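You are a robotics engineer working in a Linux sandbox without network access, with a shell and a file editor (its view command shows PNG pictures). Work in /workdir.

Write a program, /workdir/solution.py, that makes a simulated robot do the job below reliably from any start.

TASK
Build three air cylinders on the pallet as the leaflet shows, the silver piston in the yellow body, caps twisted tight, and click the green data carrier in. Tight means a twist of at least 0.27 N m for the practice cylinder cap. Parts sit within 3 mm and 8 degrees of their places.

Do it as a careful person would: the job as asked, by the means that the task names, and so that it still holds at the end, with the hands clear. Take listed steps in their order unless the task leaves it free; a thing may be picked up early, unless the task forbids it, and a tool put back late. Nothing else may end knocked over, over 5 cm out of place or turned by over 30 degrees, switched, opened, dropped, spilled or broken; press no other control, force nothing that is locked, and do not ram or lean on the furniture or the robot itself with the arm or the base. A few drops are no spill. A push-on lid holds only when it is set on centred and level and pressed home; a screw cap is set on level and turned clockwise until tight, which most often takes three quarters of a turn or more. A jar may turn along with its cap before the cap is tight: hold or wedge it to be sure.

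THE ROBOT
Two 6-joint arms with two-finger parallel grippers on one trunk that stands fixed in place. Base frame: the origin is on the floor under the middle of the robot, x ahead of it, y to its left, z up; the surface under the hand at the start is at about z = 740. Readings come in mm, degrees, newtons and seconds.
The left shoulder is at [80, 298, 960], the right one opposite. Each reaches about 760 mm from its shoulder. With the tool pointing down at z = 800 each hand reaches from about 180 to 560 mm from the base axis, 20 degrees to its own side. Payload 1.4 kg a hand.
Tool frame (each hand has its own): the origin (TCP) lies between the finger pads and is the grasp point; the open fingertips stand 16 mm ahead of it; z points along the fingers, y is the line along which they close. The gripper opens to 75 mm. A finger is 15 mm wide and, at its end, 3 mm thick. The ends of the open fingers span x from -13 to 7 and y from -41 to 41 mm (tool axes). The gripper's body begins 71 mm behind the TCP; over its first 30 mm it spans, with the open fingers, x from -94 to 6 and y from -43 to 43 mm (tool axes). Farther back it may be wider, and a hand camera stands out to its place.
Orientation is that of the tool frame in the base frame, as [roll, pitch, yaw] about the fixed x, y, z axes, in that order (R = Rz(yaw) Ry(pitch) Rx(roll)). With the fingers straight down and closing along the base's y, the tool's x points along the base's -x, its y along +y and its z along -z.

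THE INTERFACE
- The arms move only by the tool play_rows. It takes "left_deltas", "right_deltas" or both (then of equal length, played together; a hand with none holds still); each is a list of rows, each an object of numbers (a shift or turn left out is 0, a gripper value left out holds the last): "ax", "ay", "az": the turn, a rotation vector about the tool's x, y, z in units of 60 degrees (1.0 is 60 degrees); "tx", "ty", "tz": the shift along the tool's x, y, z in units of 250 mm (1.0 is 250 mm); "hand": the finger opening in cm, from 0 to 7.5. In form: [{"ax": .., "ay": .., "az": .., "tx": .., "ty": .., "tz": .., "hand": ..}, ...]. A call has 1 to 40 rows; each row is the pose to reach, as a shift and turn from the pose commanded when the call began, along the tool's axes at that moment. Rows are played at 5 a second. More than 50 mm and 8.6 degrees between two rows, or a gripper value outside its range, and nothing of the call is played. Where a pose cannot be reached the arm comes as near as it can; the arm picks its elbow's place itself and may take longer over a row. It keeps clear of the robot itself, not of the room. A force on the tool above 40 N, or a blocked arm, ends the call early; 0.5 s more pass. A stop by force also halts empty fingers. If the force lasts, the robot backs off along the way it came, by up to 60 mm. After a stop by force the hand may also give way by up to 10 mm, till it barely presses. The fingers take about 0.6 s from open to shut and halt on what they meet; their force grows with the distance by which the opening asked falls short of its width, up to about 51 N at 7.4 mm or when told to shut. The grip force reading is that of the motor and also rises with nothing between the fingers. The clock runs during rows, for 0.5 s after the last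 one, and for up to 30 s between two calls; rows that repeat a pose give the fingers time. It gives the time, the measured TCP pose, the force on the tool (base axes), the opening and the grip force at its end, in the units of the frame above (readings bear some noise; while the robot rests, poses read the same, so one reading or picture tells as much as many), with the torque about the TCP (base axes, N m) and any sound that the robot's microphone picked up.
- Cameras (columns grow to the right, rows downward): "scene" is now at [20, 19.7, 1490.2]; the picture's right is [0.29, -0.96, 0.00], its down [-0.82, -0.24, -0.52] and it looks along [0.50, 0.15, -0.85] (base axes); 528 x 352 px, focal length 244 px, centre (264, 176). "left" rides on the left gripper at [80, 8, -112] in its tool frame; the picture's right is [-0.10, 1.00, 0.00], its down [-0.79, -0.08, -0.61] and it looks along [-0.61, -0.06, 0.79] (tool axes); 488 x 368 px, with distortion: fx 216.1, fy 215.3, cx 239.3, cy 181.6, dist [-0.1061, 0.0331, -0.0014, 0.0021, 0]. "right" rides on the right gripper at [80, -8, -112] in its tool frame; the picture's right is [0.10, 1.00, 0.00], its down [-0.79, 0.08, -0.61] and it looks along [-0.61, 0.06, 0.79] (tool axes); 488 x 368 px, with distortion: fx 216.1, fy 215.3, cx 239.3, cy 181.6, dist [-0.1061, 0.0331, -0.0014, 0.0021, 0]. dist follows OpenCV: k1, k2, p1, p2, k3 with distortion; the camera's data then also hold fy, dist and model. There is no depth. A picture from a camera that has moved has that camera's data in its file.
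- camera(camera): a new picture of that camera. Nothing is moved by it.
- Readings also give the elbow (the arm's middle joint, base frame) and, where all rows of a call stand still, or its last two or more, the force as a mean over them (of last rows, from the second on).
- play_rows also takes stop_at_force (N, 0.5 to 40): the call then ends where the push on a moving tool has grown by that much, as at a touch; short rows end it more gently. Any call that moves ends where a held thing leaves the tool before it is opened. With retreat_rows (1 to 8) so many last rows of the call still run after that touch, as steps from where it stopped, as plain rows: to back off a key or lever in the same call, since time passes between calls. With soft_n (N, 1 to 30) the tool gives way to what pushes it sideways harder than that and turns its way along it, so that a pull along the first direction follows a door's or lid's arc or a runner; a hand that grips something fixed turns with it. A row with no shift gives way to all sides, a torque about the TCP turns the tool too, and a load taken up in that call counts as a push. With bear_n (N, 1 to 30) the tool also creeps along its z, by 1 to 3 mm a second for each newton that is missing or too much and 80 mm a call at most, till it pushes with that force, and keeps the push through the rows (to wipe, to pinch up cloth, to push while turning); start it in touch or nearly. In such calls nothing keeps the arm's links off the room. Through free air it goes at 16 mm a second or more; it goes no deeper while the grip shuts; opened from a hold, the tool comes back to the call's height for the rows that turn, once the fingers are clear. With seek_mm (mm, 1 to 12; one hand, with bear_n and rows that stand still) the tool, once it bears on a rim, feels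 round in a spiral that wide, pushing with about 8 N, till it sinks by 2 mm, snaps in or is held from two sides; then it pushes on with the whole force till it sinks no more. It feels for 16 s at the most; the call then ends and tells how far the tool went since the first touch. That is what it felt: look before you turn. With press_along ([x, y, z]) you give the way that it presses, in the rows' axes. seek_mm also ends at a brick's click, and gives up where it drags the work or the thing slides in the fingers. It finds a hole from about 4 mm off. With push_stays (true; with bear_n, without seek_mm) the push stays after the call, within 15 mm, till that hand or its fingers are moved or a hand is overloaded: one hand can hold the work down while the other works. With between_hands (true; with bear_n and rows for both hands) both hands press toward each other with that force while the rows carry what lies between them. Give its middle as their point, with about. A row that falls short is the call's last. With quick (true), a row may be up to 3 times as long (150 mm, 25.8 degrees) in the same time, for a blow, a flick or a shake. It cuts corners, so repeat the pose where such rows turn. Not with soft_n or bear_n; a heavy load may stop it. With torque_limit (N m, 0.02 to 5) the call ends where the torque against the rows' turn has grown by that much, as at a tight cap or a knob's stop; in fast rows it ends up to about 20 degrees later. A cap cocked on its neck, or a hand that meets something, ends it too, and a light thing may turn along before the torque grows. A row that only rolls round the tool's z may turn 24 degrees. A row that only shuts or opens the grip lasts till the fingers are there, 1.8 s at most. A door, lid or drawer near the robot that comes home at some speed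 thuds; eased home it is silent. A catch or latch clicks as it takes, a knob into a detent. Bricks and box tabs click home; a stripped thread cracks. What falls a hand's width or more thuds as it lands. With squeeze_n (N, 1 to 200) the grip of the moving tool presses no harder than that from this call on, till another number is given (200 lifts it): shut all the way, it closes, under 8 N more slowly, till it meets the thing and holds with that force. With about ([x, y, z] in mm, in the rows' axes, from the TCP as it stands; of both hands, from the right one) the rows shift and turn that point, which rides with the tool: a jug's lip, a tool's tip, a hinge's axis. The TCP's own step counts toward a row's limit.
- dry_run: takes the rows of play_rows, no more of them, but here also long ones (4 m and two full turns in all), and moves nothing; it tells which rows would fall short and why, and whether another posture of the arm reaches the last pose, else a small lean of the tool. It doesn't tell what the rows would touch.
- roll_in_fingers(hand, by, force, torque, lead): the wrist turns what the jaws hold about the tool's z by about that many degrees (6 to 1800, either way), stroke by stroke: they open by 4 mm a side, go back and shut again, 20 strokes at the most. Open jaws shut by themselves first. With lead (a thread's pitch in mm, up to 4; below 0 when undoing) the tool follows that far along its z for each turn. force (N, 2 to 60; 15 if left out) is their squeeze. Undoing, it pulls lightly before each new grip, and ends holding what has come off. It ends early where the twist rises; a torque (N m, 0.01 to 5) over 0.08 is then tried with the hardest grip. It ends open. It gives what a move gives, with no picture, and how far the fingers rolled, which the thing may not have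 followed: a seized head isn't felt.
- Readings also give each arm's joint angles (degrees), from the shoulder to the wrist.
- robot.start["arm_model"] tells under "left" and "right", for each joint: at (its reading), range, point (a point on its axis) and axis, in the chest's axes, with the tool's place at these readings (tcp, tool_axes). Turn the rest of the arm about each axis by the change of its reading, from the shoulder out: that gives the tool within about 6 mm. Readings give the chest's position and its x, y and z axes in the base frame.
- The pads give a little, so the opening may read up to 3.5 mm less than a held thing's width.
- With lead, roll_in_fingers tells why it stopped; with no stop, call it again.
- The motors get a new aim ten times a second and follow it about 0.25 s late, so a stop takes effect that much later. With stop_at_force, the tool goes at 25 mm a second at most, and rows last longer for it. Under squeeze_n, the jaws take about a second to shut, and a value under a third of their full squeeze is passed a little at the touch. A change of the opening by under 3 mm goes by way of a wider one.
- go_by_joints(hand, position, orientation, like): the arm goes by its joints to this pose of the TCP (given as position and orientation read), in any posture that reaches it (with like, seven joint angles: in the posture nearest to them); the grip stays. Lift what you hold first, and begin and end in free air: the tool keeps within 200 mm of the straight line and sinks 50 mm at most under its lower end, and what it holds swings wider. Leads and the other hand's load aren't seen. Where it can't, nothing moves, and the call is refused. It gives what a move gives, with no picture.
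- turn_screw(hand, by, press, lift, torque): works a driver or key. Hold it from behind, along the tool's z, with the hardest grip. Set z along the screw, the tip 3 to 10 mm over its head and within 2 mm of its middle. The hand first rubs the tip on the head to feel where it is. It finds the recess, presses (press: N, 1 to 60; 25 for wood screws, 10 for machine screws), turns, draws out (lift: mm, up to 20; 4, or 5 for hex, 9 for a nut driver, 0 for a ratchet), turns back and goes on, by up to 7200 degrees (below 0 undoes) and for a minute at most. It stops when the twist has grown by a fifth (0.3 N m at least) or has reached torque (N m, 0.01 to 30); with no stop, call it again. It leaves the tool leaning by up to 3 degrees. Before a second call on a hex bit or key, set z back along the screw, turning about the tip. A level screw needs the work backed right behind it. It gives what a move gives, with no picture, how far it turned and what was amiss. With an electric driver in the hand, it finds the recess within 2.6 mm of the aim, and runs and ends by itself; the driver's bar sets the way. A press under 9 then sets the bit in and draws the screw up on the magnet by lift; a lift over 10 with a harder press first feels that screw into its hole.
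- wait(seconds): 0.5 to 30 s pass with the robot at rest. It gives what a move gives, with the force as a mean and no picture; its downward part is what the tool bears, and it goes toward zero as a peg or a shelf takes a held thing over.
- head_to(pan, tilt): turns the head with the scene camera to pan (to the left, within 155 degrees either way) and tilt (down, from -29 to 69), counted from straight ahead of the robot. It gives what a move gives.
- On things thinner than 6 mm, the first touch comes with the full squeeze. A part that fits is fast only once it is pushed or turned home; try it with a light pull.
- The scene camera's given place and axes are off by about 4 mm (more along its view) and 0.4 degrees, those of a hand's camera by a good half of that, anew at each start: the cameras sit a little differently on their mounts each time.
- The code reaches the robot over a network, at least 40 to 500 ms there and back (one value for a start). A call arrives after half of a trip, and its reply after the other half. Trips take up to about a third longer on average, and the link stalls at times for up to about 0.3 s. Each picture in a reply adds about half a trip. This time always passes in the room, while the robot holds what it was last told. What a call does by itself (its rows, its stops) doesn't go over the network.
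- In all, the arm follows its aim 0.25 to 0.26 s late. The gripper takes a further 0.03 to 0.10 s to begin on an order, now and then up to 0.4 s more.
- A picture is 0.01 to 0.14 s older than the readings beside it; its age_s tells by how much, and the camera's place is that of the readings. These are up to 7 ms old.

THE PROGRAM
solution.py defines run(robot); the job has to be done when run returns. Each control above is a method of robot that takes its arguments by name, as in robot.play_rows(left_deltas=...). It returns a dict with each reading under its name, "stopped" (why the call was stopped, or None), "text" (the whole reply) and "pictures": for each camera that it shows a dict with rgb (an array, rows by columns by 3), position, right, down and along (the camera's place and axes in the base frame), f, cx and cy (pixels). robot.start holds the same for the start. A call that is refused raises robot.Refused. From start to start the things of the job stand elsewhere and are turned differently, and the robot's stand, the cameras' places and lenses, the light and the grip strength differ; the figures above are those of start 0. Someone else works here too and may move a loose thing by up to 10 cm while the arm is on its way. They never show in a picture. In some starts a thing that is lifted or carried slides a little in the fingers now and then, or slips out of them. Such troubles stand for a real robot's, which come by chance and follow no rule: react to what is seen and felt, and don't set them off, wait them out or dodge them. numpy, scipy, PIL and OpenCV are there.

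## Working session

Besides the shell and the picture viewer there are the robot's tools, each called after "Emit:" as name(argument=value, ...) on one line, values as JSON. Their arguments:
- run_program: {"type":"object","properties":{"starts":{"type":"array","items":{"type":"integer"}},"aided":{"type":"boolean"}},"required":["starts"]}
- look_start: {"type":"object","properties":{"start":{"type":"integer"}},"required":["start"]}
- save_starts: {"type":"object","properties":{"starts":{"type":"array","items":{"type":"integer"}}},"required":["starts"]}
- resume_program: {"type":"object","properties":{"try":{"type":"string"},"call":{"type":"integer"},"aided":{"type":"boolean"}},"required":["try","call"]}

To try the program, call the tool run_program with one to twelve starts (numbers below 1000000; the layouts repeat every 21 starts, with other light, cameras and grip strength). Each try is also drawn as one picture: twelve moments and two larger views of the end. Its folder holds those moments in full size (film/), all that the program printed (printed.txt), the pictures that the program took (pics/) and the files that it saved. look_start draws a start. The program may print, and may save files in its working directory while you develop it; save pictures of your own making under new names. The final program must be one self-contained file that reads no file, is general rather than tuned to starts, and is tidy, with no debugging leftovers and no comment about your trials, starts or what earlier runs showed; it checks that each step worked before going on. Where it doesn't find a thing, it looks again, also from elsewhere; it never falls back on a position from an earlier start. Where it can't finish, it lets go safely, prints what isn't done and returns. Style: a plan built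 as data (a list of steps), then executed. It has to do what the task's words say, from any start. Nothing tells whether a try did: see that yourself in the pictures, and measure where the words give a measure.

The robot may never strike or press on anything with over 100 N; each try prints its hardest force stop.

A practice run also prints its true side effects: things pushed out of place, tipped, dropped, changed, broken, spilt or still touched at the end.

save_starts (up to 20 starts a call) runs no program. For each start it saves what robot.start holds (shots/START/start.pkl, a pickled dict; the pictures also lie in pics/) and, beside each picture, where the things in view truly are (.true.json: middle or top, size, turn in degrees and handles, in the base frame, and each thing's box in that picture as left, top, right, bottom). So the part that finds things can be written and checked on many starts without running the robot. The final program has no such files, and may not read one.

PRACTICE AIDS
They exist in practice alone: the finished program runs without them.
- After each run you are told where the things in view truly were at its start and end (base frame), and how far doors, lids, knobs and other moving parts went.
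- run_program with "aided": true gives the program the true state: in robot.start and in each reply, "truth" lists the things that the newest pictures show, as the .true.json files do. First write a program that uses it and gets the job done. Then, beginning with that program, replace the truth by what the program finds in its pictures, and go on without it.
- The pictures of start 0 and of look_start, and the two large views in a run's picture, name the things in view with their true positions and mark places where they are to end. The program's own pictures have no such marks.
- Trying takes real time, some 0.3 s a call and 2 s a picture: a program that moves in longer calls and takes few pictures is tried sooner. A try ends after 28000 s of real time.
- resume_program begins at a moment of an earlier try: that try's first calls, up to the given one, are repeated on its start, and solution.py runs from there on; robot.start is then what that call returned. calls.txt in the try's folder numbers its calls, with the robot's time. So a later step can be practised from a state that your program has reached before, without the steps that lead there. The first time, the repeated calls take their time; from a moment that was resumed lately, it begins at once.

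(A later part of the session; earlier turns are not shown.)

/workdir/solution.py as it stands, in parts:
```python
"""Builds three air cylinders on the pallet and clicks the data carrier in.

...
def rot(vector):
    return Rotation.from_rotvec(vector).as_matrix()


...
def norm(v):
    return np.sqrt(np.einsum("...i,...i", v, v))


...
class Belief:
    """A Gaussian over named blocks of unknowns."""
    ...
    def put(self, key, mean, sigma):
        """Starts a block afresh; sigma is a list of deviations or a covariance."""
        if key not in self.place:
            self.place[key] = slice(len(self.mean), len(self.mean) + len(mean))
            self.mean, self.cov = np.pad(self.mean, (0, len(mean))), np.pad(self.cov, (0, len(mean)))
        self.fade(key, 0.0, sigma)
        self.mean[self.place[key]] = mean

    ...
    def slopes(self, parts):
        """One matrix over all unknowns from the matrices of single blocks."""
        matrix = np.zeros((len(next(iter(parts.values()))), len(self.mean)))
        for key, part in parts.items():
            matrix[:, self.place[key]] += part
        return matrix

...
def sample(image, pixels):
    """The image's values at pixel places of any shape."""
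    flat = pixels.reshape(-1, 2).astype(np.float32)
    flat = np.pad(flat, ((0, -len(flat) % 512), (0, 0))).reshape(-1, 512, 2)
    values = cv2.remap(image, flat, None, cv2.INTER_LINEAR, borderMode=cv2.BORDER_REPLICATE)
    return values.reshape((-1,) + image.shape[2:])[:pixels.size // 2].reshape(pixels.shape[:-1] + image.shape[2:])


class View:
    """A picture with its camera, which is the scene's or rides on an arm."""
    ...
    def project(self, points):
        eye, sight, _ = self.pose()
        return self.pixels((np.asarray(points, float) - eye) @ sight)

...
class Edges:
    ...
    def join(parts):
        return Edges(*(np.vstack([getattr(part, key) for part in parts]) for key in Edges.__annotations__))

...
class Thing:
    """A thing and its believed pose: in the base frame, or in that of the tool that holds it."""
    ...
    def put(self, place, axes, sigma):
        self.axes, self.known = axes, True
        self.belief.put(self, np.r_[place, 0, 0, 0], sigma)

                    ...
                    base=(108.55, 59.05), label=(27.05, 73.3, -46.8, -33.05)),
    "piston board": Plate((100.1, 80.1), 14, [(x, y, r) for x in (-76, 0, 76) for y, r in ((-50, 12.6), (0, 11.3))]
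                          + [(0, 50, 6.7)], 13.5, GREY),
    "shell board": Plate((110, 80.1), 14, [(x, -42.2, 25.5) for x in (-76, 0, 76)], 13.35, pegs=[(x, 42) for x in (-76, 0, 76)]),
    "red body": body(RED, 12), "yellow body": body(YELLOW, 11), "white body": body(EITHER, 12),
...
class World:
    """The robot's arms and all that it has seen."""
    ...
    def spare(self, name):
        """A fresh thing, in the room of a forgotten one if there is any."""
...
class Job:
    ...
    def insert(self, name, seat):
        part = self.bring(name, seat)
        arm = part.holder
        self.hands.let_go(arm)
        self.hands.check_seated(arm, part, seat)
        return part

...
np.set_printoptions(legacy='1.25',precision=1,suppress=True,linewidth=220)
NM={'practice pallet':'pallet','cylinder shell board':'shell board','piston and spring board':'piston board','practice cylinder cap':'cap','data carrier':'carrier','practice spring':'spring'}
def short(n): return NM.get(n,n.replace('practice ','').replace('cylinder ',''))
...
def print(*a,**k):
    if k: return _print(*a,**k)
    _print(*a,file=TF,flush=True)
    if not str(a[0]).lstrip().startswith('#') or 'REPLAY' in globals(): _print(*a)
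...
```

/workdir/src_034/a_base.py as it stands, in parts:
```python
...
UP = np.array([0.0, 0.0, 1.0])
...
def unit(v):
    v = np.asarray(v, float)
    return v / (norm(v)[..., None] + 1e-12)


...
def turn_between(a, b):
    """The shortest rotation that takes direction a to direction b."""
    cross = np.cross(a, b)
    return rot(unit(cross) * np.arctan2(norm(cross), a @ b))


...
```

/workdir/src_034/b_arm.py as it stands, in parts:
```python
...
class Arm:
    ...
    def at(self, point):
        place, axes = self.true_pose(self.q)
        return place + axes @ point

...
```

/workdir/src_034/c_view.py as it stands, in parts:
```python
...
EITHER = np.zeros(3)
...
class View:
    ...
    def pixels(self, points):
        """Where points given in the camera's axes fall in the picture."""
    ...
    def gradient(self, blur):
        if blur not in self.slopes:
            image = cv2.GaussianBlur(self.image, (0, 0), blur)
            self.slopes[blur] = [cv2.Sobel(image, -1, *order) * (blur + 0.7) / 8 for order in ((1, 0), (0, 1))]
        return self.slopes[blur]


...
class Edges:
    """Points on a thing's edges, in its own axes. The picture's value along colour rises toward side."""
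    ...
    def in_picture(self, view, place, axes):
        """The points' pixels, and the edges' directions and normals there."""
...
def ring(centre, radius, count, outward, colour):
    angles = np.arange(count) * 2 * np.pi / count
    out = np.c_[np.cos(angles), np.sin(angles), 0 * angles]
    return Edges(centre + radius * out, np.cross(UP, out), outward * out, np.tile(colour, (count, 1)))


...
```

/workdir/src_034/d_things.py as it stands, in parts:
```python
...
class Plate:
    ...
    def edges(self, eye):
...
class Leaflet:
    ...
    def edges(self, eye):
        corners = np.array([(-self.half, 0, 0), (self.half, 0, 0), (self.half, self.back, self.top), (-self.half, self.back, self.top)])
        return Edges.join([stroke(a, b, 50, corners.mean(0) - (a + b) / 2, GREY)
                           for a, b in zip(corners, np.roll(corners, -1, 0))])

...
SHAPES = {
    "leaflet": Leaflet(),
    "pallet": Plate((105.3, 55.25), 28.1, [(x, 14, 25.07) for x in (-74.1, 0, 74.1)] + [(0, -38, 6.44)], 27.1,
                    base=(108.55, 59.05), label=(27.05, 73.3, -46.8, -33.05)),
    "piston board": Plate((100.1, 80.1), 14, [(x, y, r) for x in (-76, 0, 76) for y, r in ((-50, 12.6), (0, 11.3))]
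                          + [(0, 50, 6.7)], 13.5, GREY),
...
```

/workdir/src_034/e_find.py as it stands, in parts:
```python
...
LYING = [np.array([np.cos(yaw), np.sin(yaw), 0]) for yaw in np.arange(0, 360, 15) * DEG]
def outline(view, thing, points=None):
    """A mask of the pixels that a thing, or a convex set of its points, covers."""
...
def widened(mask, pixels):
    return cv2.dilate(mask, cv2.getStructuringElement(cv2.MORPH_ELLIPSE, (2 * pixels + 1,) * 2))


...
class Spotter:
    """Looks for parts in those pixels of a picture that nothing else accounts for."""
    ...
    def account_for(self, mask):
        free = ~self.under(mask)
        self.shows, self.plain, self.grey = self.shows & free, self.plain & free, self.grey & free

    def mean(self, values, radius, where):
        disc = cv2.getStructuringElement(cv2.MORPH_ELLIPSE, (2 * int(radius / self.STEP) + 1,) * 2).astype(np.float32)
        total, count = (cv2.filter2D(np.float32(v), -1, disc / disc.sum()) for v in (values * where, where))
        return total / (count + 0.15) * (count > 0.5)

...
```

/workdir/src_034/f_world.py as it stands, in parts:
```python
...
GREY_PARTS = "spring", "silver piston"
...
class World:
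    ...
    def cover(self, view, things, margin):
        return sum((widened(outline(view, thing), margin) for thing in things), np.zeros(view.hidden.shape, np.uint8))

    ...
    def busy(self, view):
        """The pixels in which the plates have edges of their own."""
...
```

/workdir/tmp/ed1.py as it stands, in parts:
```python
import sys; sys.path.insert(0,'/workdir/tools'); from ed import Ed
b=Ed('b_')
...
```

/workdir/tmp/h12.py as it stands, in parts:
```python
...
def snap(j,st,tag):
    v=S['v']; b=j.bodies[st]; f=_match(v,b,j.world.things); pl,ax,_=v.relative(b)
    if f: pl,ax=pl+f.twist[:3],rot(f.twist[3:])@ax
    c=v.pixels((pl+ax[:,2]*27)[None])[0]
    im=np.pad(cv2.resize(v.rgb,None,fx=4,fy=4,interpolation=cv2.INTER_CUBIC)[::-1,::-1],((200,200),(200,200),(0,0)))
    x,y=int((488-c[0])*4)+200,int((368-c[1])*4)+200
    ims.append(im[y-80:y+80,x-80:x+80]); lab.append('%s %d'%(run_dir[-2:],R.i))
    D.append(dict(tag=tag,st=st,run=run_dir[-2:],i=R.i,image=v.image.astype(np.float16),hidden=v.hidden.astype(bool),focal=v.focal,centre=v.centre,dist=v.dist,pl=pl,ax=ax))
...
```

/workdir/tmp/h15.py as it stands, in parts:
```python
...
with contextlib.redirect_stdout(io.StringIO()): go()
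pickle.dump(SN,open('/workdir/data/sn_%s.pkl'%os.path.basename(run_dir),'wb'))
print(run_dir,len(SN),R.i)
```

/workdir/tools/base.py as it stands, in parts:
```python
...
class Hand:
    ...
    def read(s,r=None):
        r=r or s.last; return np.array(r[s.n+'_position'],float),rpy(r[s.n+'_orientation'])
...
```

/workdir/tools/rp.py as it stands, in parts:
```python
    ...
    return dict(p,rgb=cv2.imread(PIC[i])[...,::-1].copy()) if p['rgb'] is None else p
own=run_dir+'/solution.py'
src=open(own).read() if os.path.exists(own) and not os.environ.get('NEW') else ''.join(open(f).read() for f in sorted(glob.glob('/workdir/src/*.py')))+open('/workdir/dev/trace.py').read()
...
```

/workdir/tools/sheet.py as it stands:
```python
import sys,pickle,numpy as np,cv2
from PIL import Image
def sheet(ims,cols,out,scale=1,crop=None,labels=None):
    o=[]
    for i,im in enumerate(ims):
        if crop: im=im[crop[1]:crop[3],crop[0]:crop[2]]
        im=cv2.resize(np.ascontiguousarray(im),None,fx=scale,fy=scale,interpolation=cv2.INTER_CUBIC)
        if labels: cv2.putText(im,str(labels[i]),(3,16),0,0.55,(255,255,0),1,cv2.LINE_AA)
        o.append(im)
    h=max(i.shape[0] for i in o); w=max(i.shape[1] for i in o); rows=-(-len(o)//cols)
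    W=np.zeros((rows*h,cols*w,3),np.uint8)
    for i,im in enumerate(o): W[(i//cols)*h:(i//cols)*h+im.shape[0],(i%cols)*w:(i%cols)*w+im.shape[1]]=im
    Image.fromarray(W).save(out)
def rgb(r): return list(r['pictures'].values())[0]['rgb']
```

```bash
cd /workdir; ls -la data; ps aux | grep rp.py | head
```

```text
total 30956
drwxr-xr-x  2 agent agent    4096 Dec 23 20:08 .
drwxr-xr-x 13 agent agent    4096 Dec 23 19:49 ..
-rw-r--r--  1 agent agent 1193477 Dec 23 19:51 sn_032_start69.pkl
-rw-r--r--  1 agent agent 1853457 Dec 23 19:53 sn_032_start70.pkl
-rw-r--r--  1 agent agent 1667397 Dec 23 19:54 sn_032_start72.pkl
-rw-r--r--  1 agent agent  788907 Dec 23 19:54 sn_032_start73.pkl
-rw-r--r--  1 agent agent  678327 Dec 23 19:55 sn_032_start74.pkl
-rw-r--r--  1 agent agent 5251139 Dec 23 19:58 sn_032_start75.pkl
-rw-r--r--  1 agent agent  681079 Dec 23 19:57 sn_032_start76.pkl
-rw-r--r--  1 agent agent  681285 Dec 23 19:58 sn_032_start77.pkl
-rw-r--r--  1 agent agent 2547711 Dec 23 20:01 sn_032_start78.pkl
-rw-r--r--  1 agent agent 1499417 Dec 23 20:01 sn_032_start79.pkl
-rw-r--r--  1 agent agent  460748 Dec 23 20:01 sn_033_start80.pkl
-rw-r--r--  1 agent agent 3979302 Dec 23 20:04 sn_033_start81.pkl
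-rw-r--r--  1 agent agent  519842 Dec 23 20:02 sn_033_start82.pkl
-rw-r--r--  1 agent agent  516845 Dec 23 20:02 sn_033_start83.pkl
-rw-r--r--  1 agent agent 5519624 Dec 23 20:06 sn_034_start84.pkl
-rw-r--r--  1 agent agent  896830 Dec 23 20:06 sn_034_start85.pkl
-rw-r--r--  1 agent agent 1284835 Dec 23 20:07 sn_034_start86.pkl
-rw-r--r--  1 agent agent  789204 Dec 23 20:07 sn_034_start87.pkl
-rw-r--r--  1 agent agent  841666 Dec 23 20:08 sn_034_start88.pkl
agent     9603  0.0  0.0   3660  2416 ?        S    19:49   0:00 xargs -P2 -I{} timeout 280 python tools/rp.py {} tmp/h15.py
agent     9838  0.0  0.0   7696  3248 ?        S    20:07   0:00 timeout 280 python tools/rp.py 034_start89 tmp/h15.py
agent     9852  0.0  0.0   7696  3252 ?        S    20:08   0:00 timeout 280 python tools/rp.py 034_start90 tmp/h15.py
agent     9889  0.0  0.0   4320  2648 ?        S    20:09   0:00 grep rp.py
```

```bash
cd /workdir; cat > tools/snap.py <<'EOF'
"""offline worlds from snapshots; exec this"""
import sys,pickle,glob,os
SRC=os.environ.get('SRC','src')
exec(compile(''.join(open(f).read() for f in sorted(glob.glob('/workdir/%s/*.py'%SRC))),'solution.py','exec'))
sys.path.insert(0,'/workdir/tools')
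from sheet import sheet
np.set_printoptions(legacy='1.25',precision=2,suppress=True,linewidth=220)
NM={'practice pallet':'pallet','cylinder shell board':'shell board','piston and spring board':'piston board','practice cylinder cap':'cap','data carrier':'carrier','practice spring':'spring'}
def short(n): return NM.get(n,n.replace('practice ','').replace('cylinder ',''))
class Dummy: name='x'; parked=False
class SV(View):
    def __init__(s,sn,belief):
        s.sn=sn; belief.put('cam',np.zeros(6),sn['cov'])
        View.__init__(s,dict(sn['pic'],rgb=cv2.imread(sn['file'])[...,::-1].copy()),belief,Dummy())
    def hide_gripper(s): s.hidden=np.unpackbits(s.sn['hidden']).reshape(s.hidden.shape).astype(np.float32)
    def pose(s,holder=None):
        e=s.belief['cam']; return s.sn['eye']+e[:3],rot(e[3:])@s.sn['sight'],s.belief.slopes({'cam':np.eye(6)})
def world_for(sn,w=None):
    if w is None:
        w=World.__new__(World); w.belief=Belief(); w.arms=[]
        w.fixtures=[Thing(w.belief,n) for n in ("leaflet","pallet","piston board","shell board")]
        w.pallet,w.parts,w.letdowns=w.fixtures[1],[],[]
    w.left=dict(sn['left'])
    for p in w.parts:
        if p.seat is not None: p.known=False
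    for name,place,axes,taken in sn['things']:
        t=next((f for f in w.fixtures if f.name==name),None)
        if t is None: t=w.spare(name); t.seat=np.zeros(3)
        t.put(place,axes,[.3,.3,.05,0,0,0])
    w.find_fixture=lambda *a:None
    return w,SV(sn,w.belief)
def load(pat='*'):
    for f in sorted(glob.glob('/workdir/data/sn_%s.pkl'%pat)): yield f.split('sn_')[1][:-4],pickle.load(open(f,'rb'))
def crop(v,pixel,r=24,k=3):
    x,y=np.int32(np.round(pixel))+60; im=np.pad(v.rgb,((60,60),(60,60),(0,0)))[y-r:y+r,x-r:x+r][::-1,::-1]
    return cv2.resize(im,(144,144),interpolation=cv2.INTER_CUBIC)
EOF
cat > tmp/g2.py <<'EOF'
exec(open('/workdir/tools/snap.py').read())
rng=np.random.default_rng(0); out={'spring':[],'silver piston':[]}; lying=[]
for run,SN in load():
    for sn in SN[:40]:
        T=[t for t in sn['truth'] if short(t['name']) in out and t['foot_top_z'][0]<757]
        if not T: continue
        w,v=world_for(sn)
        for t in T:
            c=np.array(t['centre']); d=norm(c-sn['eye']); px=v.project(c)
            if d>400 or sample(v.hidden,px[None])[0]>0: continue
            e=(d,crop(v,px,int(30*216/d)),'%s %d %d'%(run[-2:],sn['i'],d))
            (lying if t['tilt']>30 else out[short(t['name'])]).append(e)
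print({k:len(o) for k,o in out.items()},len(lying))
ims=[]
for o,n in ((out['silver piston'],30),(out['spring'],30),(lying,20)):
    o=[o[i] for i in rng.choice(len(o),n,replace=False)]; ims+=sorted(o,key=lambda e:e[0])
sheet([e[1] for e in ims],10,'/workdir/tmp/a.png',labels=[e[2] for e in ims])
print(sn['truth'][0])
EOF
sleep 200; OPENBLAS_NUM_THREADS=1 python tmp/g2.py
```

```text
{'spring': 488, 'silver piston': 151} 59
{'name': 'practice pallet', 'centre': [419.0, 70.0, 754.0], 'size': [220.0, 120.0, 28.0], 'yaw': 2.0, 'tilt': 0, 'foot_top_z': [740.0, 768.0]}
```

View /workdir/tmp/a.png

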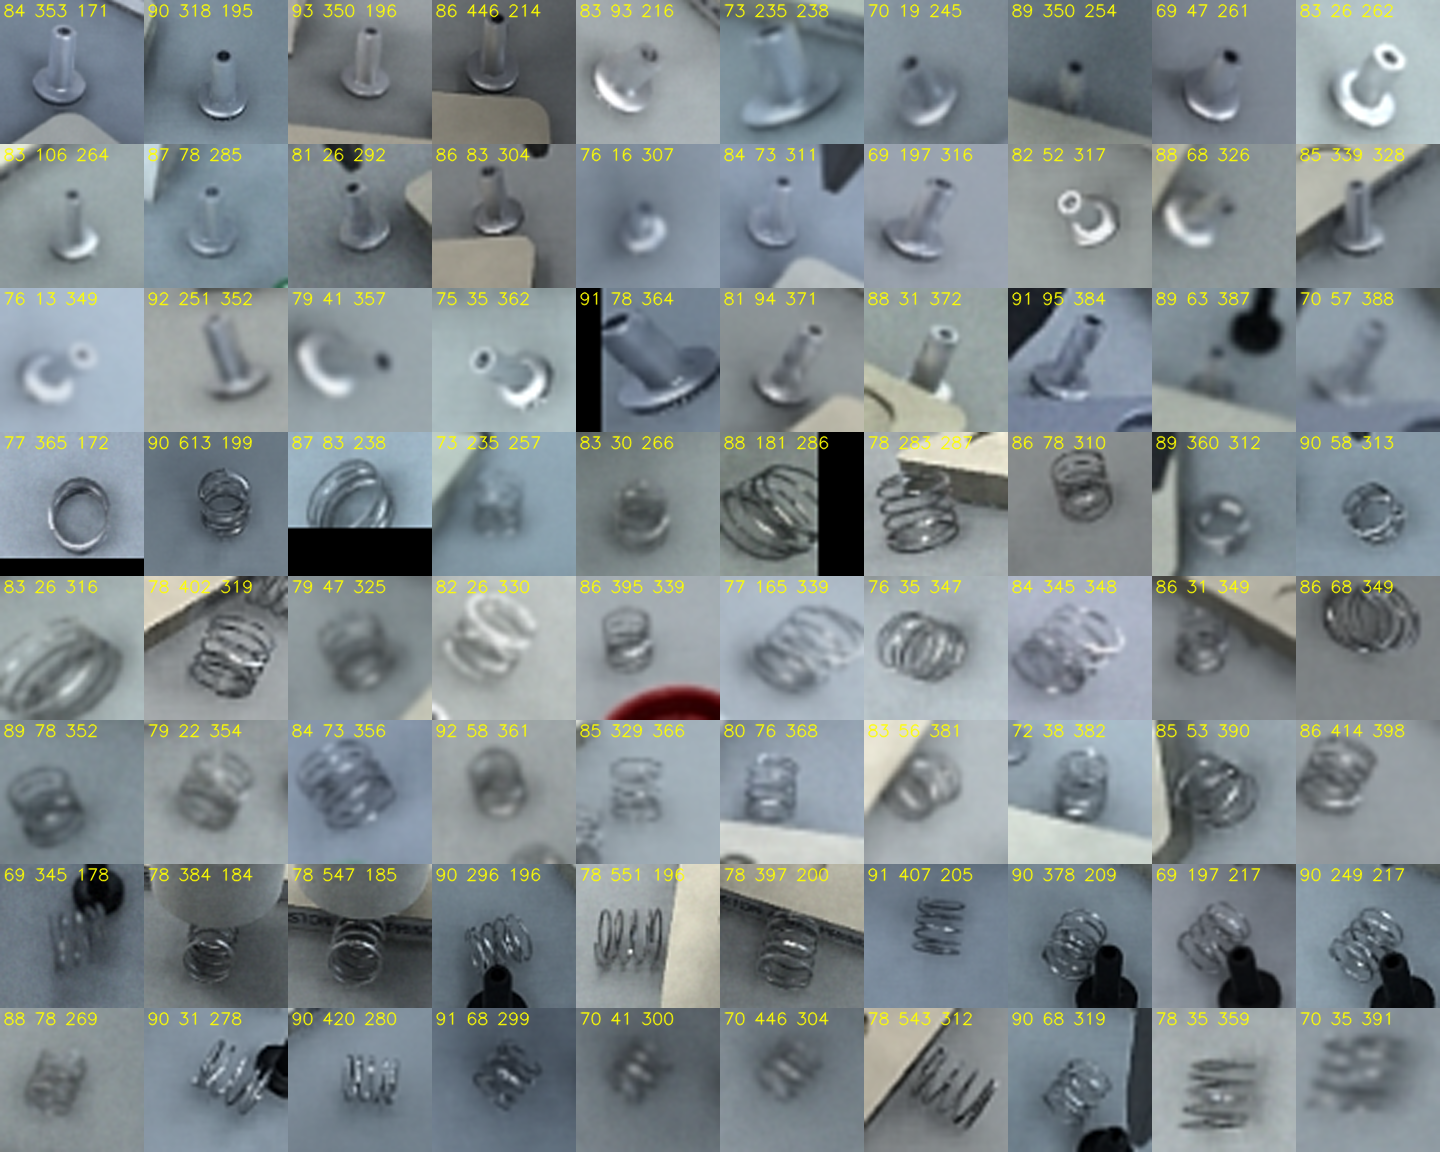

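```bash
cd /workdir; ls data | wc -l; cat > tmp/g3.py <<'EOF'
# collect all grey spots with crops and geometry
exec(open('/workdir/tools/snap.py').read())
D=[]; miss=[]
for run,SN in load():
    for k,sn in enumerate(SN[:50]):
        if not sn['left']['spring']: continue
        w,v=world_for(sn)
        taken=[t for t in w.things if t.seat is not None or t.name=='leaflet']
        sp=Spotter(v,w.cover(v,taken,5),w.busy(v))
        for name,place,axes,_ in sn['seen']:
            if name not in GREY_PARTS:
                t=w.spare(name); t.put(place,axes,np.zeros(6)); sp.account_for(widened(outline(v,t),5)); t.known=False
        T=[t for t in sn['truth'] if short(t['name']) in GREY_PARTS and t['foot_top_z'][0]<757]
        spots=list(sp.spots('spring')); used=set()
        for px,merit,shine in spots:
            ray=v.ray(px); p=sn['eye']+ray*(752-sn['eye'][2])/ray[2]
            t=min(T,key=lambda t:norm(t['centre']-p),default=None)
            if t and norm(t['centre']-p)>30: t=None
            if t: used.add(id(t))
            D.append(dict(run=run,k=k,px=px,merit=merit,shine=shine,p=p,t=t,d=norm(p-sn['eye'])))
        for t in T:
            c=np.array(t['centre']); px=v.project(c)
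            if id(t) not in used and norm(c-sn['eye'])<400 and sample(widened(np.uint8(v.hidden),10),px[None])[0]==0: miss.append(dict(run=run,k=k,t=t,d=norm(c-sn['eye']),px=px))
pickle.dump((D,miss),open('/workdir/data/spots.pkl','wb'))
def cl(t): return 'none' if t is None else short(t['name'])+(' lying' if t['tilt']>30 else '')
import collections
print(collections.Counter((cl(d['t']),int(d['d']//80*80)) for d in D)); print(collections.Counter((cl(d['t']),int(d['d']//80*80)) for d in miss))
EOF
time OPENBLAS_NUM_THREADS=1 python tmp/g3.py
```

```text
25
Counter({('spring', 320): 257, ('spring', 240): 216, ('none', 320): 207, ('none', 400): 191, ('spring', 160): 153, ('spring', 400): 97, ('silver piston', 320): 81, ('silver piston', 240): 77, ('none', 240): 66, ('silver piston', 160): 44, ('spring lying', 240): 31, ('spring lying', 160): 22, ('none', 160): 20, ('silver piston', 400): 17, ('spring lying', 320): 13, ('spring lying', 400): 3, ('spring', 80): 3})
Counter({('spring lying', 160): 10, ('spring', 320): 6, ('silver piston', 240): 2, ('spring', 240): 1, ('silver piston', 160): 1})
real	4m44.894s
user	4m39.819s
sys	0m9.477s
```

```bash
cd /workdir; cat > tmp/g4.py <<'EOF'
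exec(open('/workdir/tools/snap.py').read())
D,miss=pickle.load(open('/workdir/data/spots.pkl','rb')); need={(d['run'],d['k']) for d in D+miss}; C={}
for run,SN in load():
    for k,sn in enumerate(SN[:50]):
        if (run,k) not in need: continue
        w,v=world_for(sn)
        taken=[t for t in w.things if t.seat is not None or t.name=='leaflet']
        cov=w.cover(v,taken,2)
        for name,place,axes,_ in sn['seen']:
            if name not in GREY_PARTS:
                t=w.spare(name); t.put(place,axes,np.zeros(6)); cov|=widened(outline(v,t),2); t.known=False
        C[run,k]=dict(sn,cov_mask=np.packbits(cov>0),busy=np.packbits(w.busy(v)>0))
pickle.dump(C,open('/workdir/data/views.pkl','wb'))
EOF
time OPENBLAS_NUM_THREADS=1 python tmp/g4.py
cat > tmp/g5.py <<'EOF'
exec(open('/workdir/tools/snap.py').read())
D,miss=pickle.load(open('/workdir/data/spots.pkl','rb')); C=pickle.load(open('/workdir/data/views.pkl','rb'))
def cl(t): return 'none' if t is None else short(t['name'])[:6]+('L' if t['tilt']>30 else '')
def views(D):
    key=None
    for d in D:
        if key!=(d['run'],d['k']):
            key=d['run'],d['k']; sn=C[key]; v=SV(sn,Belief())
            v.mask=(np.unpackbits(sn['cov_mask']|sn['busy']).reshape(v.hidden.shape)+v.hidden>0); v.cache={}
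        yield d,v
def grain_of(v,P):
    light=np.log(v.image.mean(2)+0.03)
    down,right=np.gradient(light-cv2.GaussianBlur(light,(0,0),P['hp']) if P['hp'] else light)
    size=np.hypot(right,down)+1e-6
    g=np.stack([(right**2-down**2)/size,2*right*down/size,size*P['iso']],-1)/(size+P['sat'])[...,None]
    hsv=cv2.cvtColor(v.image,cv2.COLOR_RGB2HSV)
    bad=v.mask|(widened(np.uint8((hsv[...,1]>0.45)&(hsv[...,2]>0.2)|(light<-1.1)),2)>0)
    g[bad]=0
    return np.pad(cv2.GaussianBlur(np.float32(g),(0,0),P['blur']),((100,100),(100,100),(0,0)))
COILS=Edges.join([ring(z*UP,9.2,40,1,EITHER) for z in np.linspace(0.7,19.3,9)])
def template(v,name,middle,axis,P,R):
    eye,sight,_=v.pose(); sh=SHAPES[name]; axes=turn_between(UP,axis); place=middle-axis*sh.top/2
    place,axes=(place-eye)@sight,sight.T@axes
    e=COILS if name=='spring' else sh.edges(-place@axes)
    if name!='spring': e=Edges.join([replace(e,points=e.points+s*e.tangents) for s in (-1,0,1)])
    px,along,n=e.in_picture(v,place,axes)
    wt=norm(v.pixels((e.points+e.tangents)@axes.T+place)-px)
    c=v.project(middle); px=px-c+R; x,y=n.T
    T=np.zeros((2*R+1,2*R+1,3),np.float32); ij=np.clip(np.rint(px).astype(int),0,2*R)
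    np.add.at(T,(ij[:,1],ij[:,0]),np.c_[x*x-y*y,2*x*y,P['iso']+0*x]*wt[:,None])
    T=cv2.GaussianBlur(T,(0,0),P['tb'])
    return T/(norm(T)+P['tsat']*norm(T).max())[...,None]
def score(d,v,P):
    if 'g' not in v.cache: v.cache['g']=grain_of(v,P)
    g=v.cache['g']; eye=v.pose()[0]; mid=d['p']; c=v.project(mid)
    s=max(norm(v.project(mid+e)-c) for e in np.eye(3)); R=int(P['R']*s); S=int(P['S']*s)
    x,y=np.int32(np.rint(c))+100; R=min(R,60); S=min(S,35)
    win=g[y-R-S:y+R+S+1,x-R-S:x+R+S+1]
    disc=cv2.getStructuringElement(cv2.MORPH_ELLIPSE,(2*R+1,)*2).astype(np.float32)
    en=cv2.matchTemplate(np.float32((win**2).sum(2)),disc,cv2.TM_CCORR)+P['floor']*disc.sum()
    out=[]
    for name,axis in [('silver piston',UP),('spring',UP)]+[('spring',a) for a in LYING[:12]]:
        T=template(v,name,mid,axis,P,R)
        m=cv2.matchTemplate(win,T,cv2.TM_CCORR)/np.sqrt(en*(T**2).sum())
        iy,ix=np.unravel_index(m.argmax(),m.shape); out.append((m.max(),c+[ix-S,iy-S]))
    return out
P0=dict(hp=2.5,iso=0.5,sat=0.03,blur=1.0,tb=1.3,tsat=0.5,R=20,S=14,floor=0.003)
def evalu(P,sub=1,show=False):
    rows=[]
    for d,v in views([d for d in D[::sub] if d['d']<400]):
        o=score(d,v,P); m=np.array([e[0] for e in o]); k=2+m[2:].argmax(); c=cl(d['t'])
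        j={'silver':0,'spring':1,'springL':k}.get(c)
        err=np.nan if j is None else norm(o[j][1]-v.project(np.array(d['t']['centre'])))*d['d']/216
        rows.append((c,d['d'],m[0],m[1],m[k],err,d))
    return rows
def auc(a,b): return (np.array(a)[:,None]>np.array(b)).mean()
def report(rows):
    for lo,hi in ((0,250),(250,400)):
        r={c:np.array([e[2:6] for e in rows if e[0]==c and lo<=e[1]<hi]) for c in ('silver','spring','springL','none')}
        for c,a in r.items(): print(lo,c,len(a),'mean',a.mean(0),'sd',a.std(0))
        f=lambda a:a[:,0]-a[:,1:3].max(1); h=lambda a:a[:,1]-a[:,2]
        print('  auc silver %.3f lying %.3f none %.3f'%(auc(f(r['silver']),f(np.r_[r['spring'],r['springL']])),auc(h(r['spring']),h(r['springL'])),auc(np.r_[r['silver'],r['spring'],r['springL']][:,:3].max(1),r['none'][:,:3].max(1))),
          'silver pct',np.percentile(f(r['silver']),[0,5,50]),'spring',np.percentile(f(np.r_[r['spring'],r['springL']]),[50,95,100]),'| up',np.percentile(h(r['spring']),[0,5,50]),'ly',np.percentile(h(r['springL']),[50,95,100]))
if len(sys.argv)==1: report(evalu(P0))
EOF
time OPENBLAS_NUM_THREADS=1 python tmp/g5.py
```

```text
0 silver 49 mean [0.55 0.46 0.48 5.72] sd [0.09 0.11 0.05 5.36]
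0 spring 179 mean [0.4  0.67 0.65 5.44] sd [0.06 0.07 0.08 3.21]
0 springL 22 mean [0.35 0.48 0.66 5.45] sd [0.06 0.14 0.08 2.97]
0 none 36 mean [0.25 0.31 0.43  nan] sd [0.06 0.08 0.1   nan]
  auc silver 0.986 lying 0.900 none 0.960 silver pct [-0.27 -0.15  0.05] spring [-0.28 -0.17 -0.08] | up [-0.16 -0.05  0.01] ly [-0.15  0.01  0.1 ]
250 silver 153 mean [0.58 0.54 0.55 5.08] sd [0.09 0.11 0.07 4.57]
250 spring 450 mean [0.47 0.64 0.63 6.09] sd [0.08 0.09 0.09 4.31]
250 springL 44 mean [0.43 0.45 0.64 6.7 ] sd [0.09 0.13 0.1  4.17]
250 none 257 mean [0.33 0.44 0.45  nan] sd [0.09 0.14 0.1   nan]
  auc silver 0.906 lying 0.865 none 0.847 silver pct [-0.41 -0.19  0.  ] spring [-0.19 -0.04  0.03] | up [-0.23 -0.09  0.  ] ly [-0.17  0.09  0.1 ]
real	0m33.756s
user	0m32.306s
sys	0m1.159s

real	0m57.744s
user	0m55.275s
sys	0m2.708s
```

```bash
cd /workdir; cat > tmp/g6.py <<'EOF'
import sys; sys.argv.append('x')
exec(open('/workdir/tmp/g5.py').read())
rows=evalu(P0)
f=lambda e:e[2]-max(e[3:5]); h=lambda e:e[3]-e[4]
sel=sorted([e for e in rows if e[0]=='silver'],key=f)[:20]+sorted([e for e in rows if e[0][:6]=='spring'],key=f)[-10:]+sorted([e for e in rows if e[0]=='spring'],key=h)[:20]+sorted([e for e in rows if e[0]=='springL'],key=h)[-10:]+sorted([e for e in rows if e[0]=='none'],key=lambda e:max(e[2:5]))[-20:]
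ims=[];lab=[]
for e in sel:
    d,v=next(views([e[6]])); ims.append(crop(v,d['px'],int(34*216/d['d']))); lab.append('%s %d %d,%d,%d'%(d['run'][-2:],d['d'],*np.multiply(e[2:5],100)))
sheet(ims,10,'/workdir/tmp/a.png',labels=lab)
EOF
sed -i 's/0,0.55,(255,255,0)/0,0.45,(255,255,0)/' tools/sheet.py; time OPENBLAS_NUM_THREADS=1 python tmp/g6.py
```

```text
real	0m59.966s
user	0m57.017s
sys	0m3.199s
```

View /workdir/tmp/a.png

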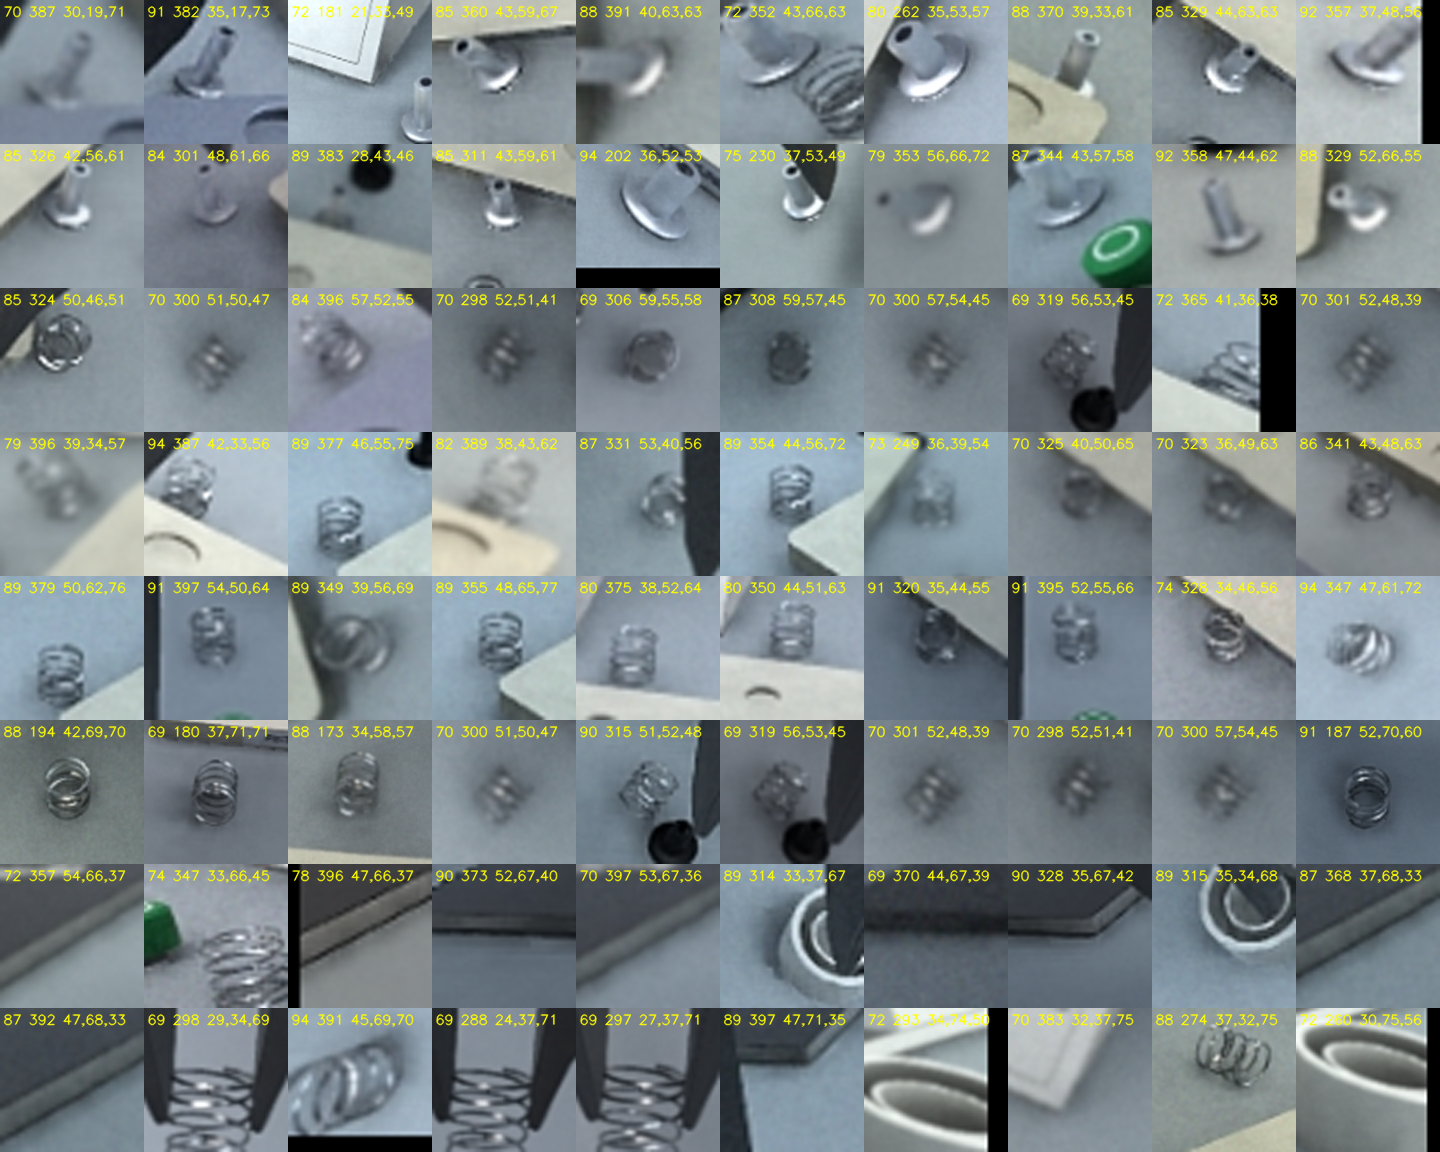

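```bash
cd /workdir; cat > tmp/g7.py <<'EOF'
import sys; sys.argv.append('x')
exec(open('/workdir/tmp/g5.py').read())
# cache crops, resampled so that the spot is seen head-on at a fixed scale
N=40; STEP=1.0
def frame(eye,mid):
    a=unit(mid-eye); r=unit(np.cross(a,UP)); return np.array([r,np.cross(a,r),a]).T
out=[]
for d,v in views([d for d in D if d['d']<400]):
    eye=v.pose()[0]; F=frame(eye,d['p']); g=np.arange(-N,N+1)*STEP
    pts=d['p']+g[None,:,None]*F[:,0]+g[:,None,None]*F[:,1]; px=v.project(pts)
    sn=v.sn; un=lambda k:np.unpackbits(sn[k]).reshape(v.hidden.shape)
    out.append(dict(d,eye=eye,F=F,img=sample(v.image,px),hid=sample(v.hidden,px)>0,cov=sample(un('cov_mask'),px)>0,busy=sample(un('busy'),px)>0,c=cl(d['t']),
       res=norm(px[N,N+1]-px[N,N]),res2=norm(px[N+1,N]-px[N,N]),things=sn['things']))
pickle.dump(out,open('/workdir/data/crops.pkl','wb'))
EOF
time OPENBLAS_NUM_THREADS=1 python tmp/g7.py; ls -la data/crops.pkl
```

```text
-rw-r--r-- 1 agent agent 118472460 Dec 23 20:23 data/crops.pkl
real	0m15.262s
user	0m14.064s
sys	0m1.170s
```

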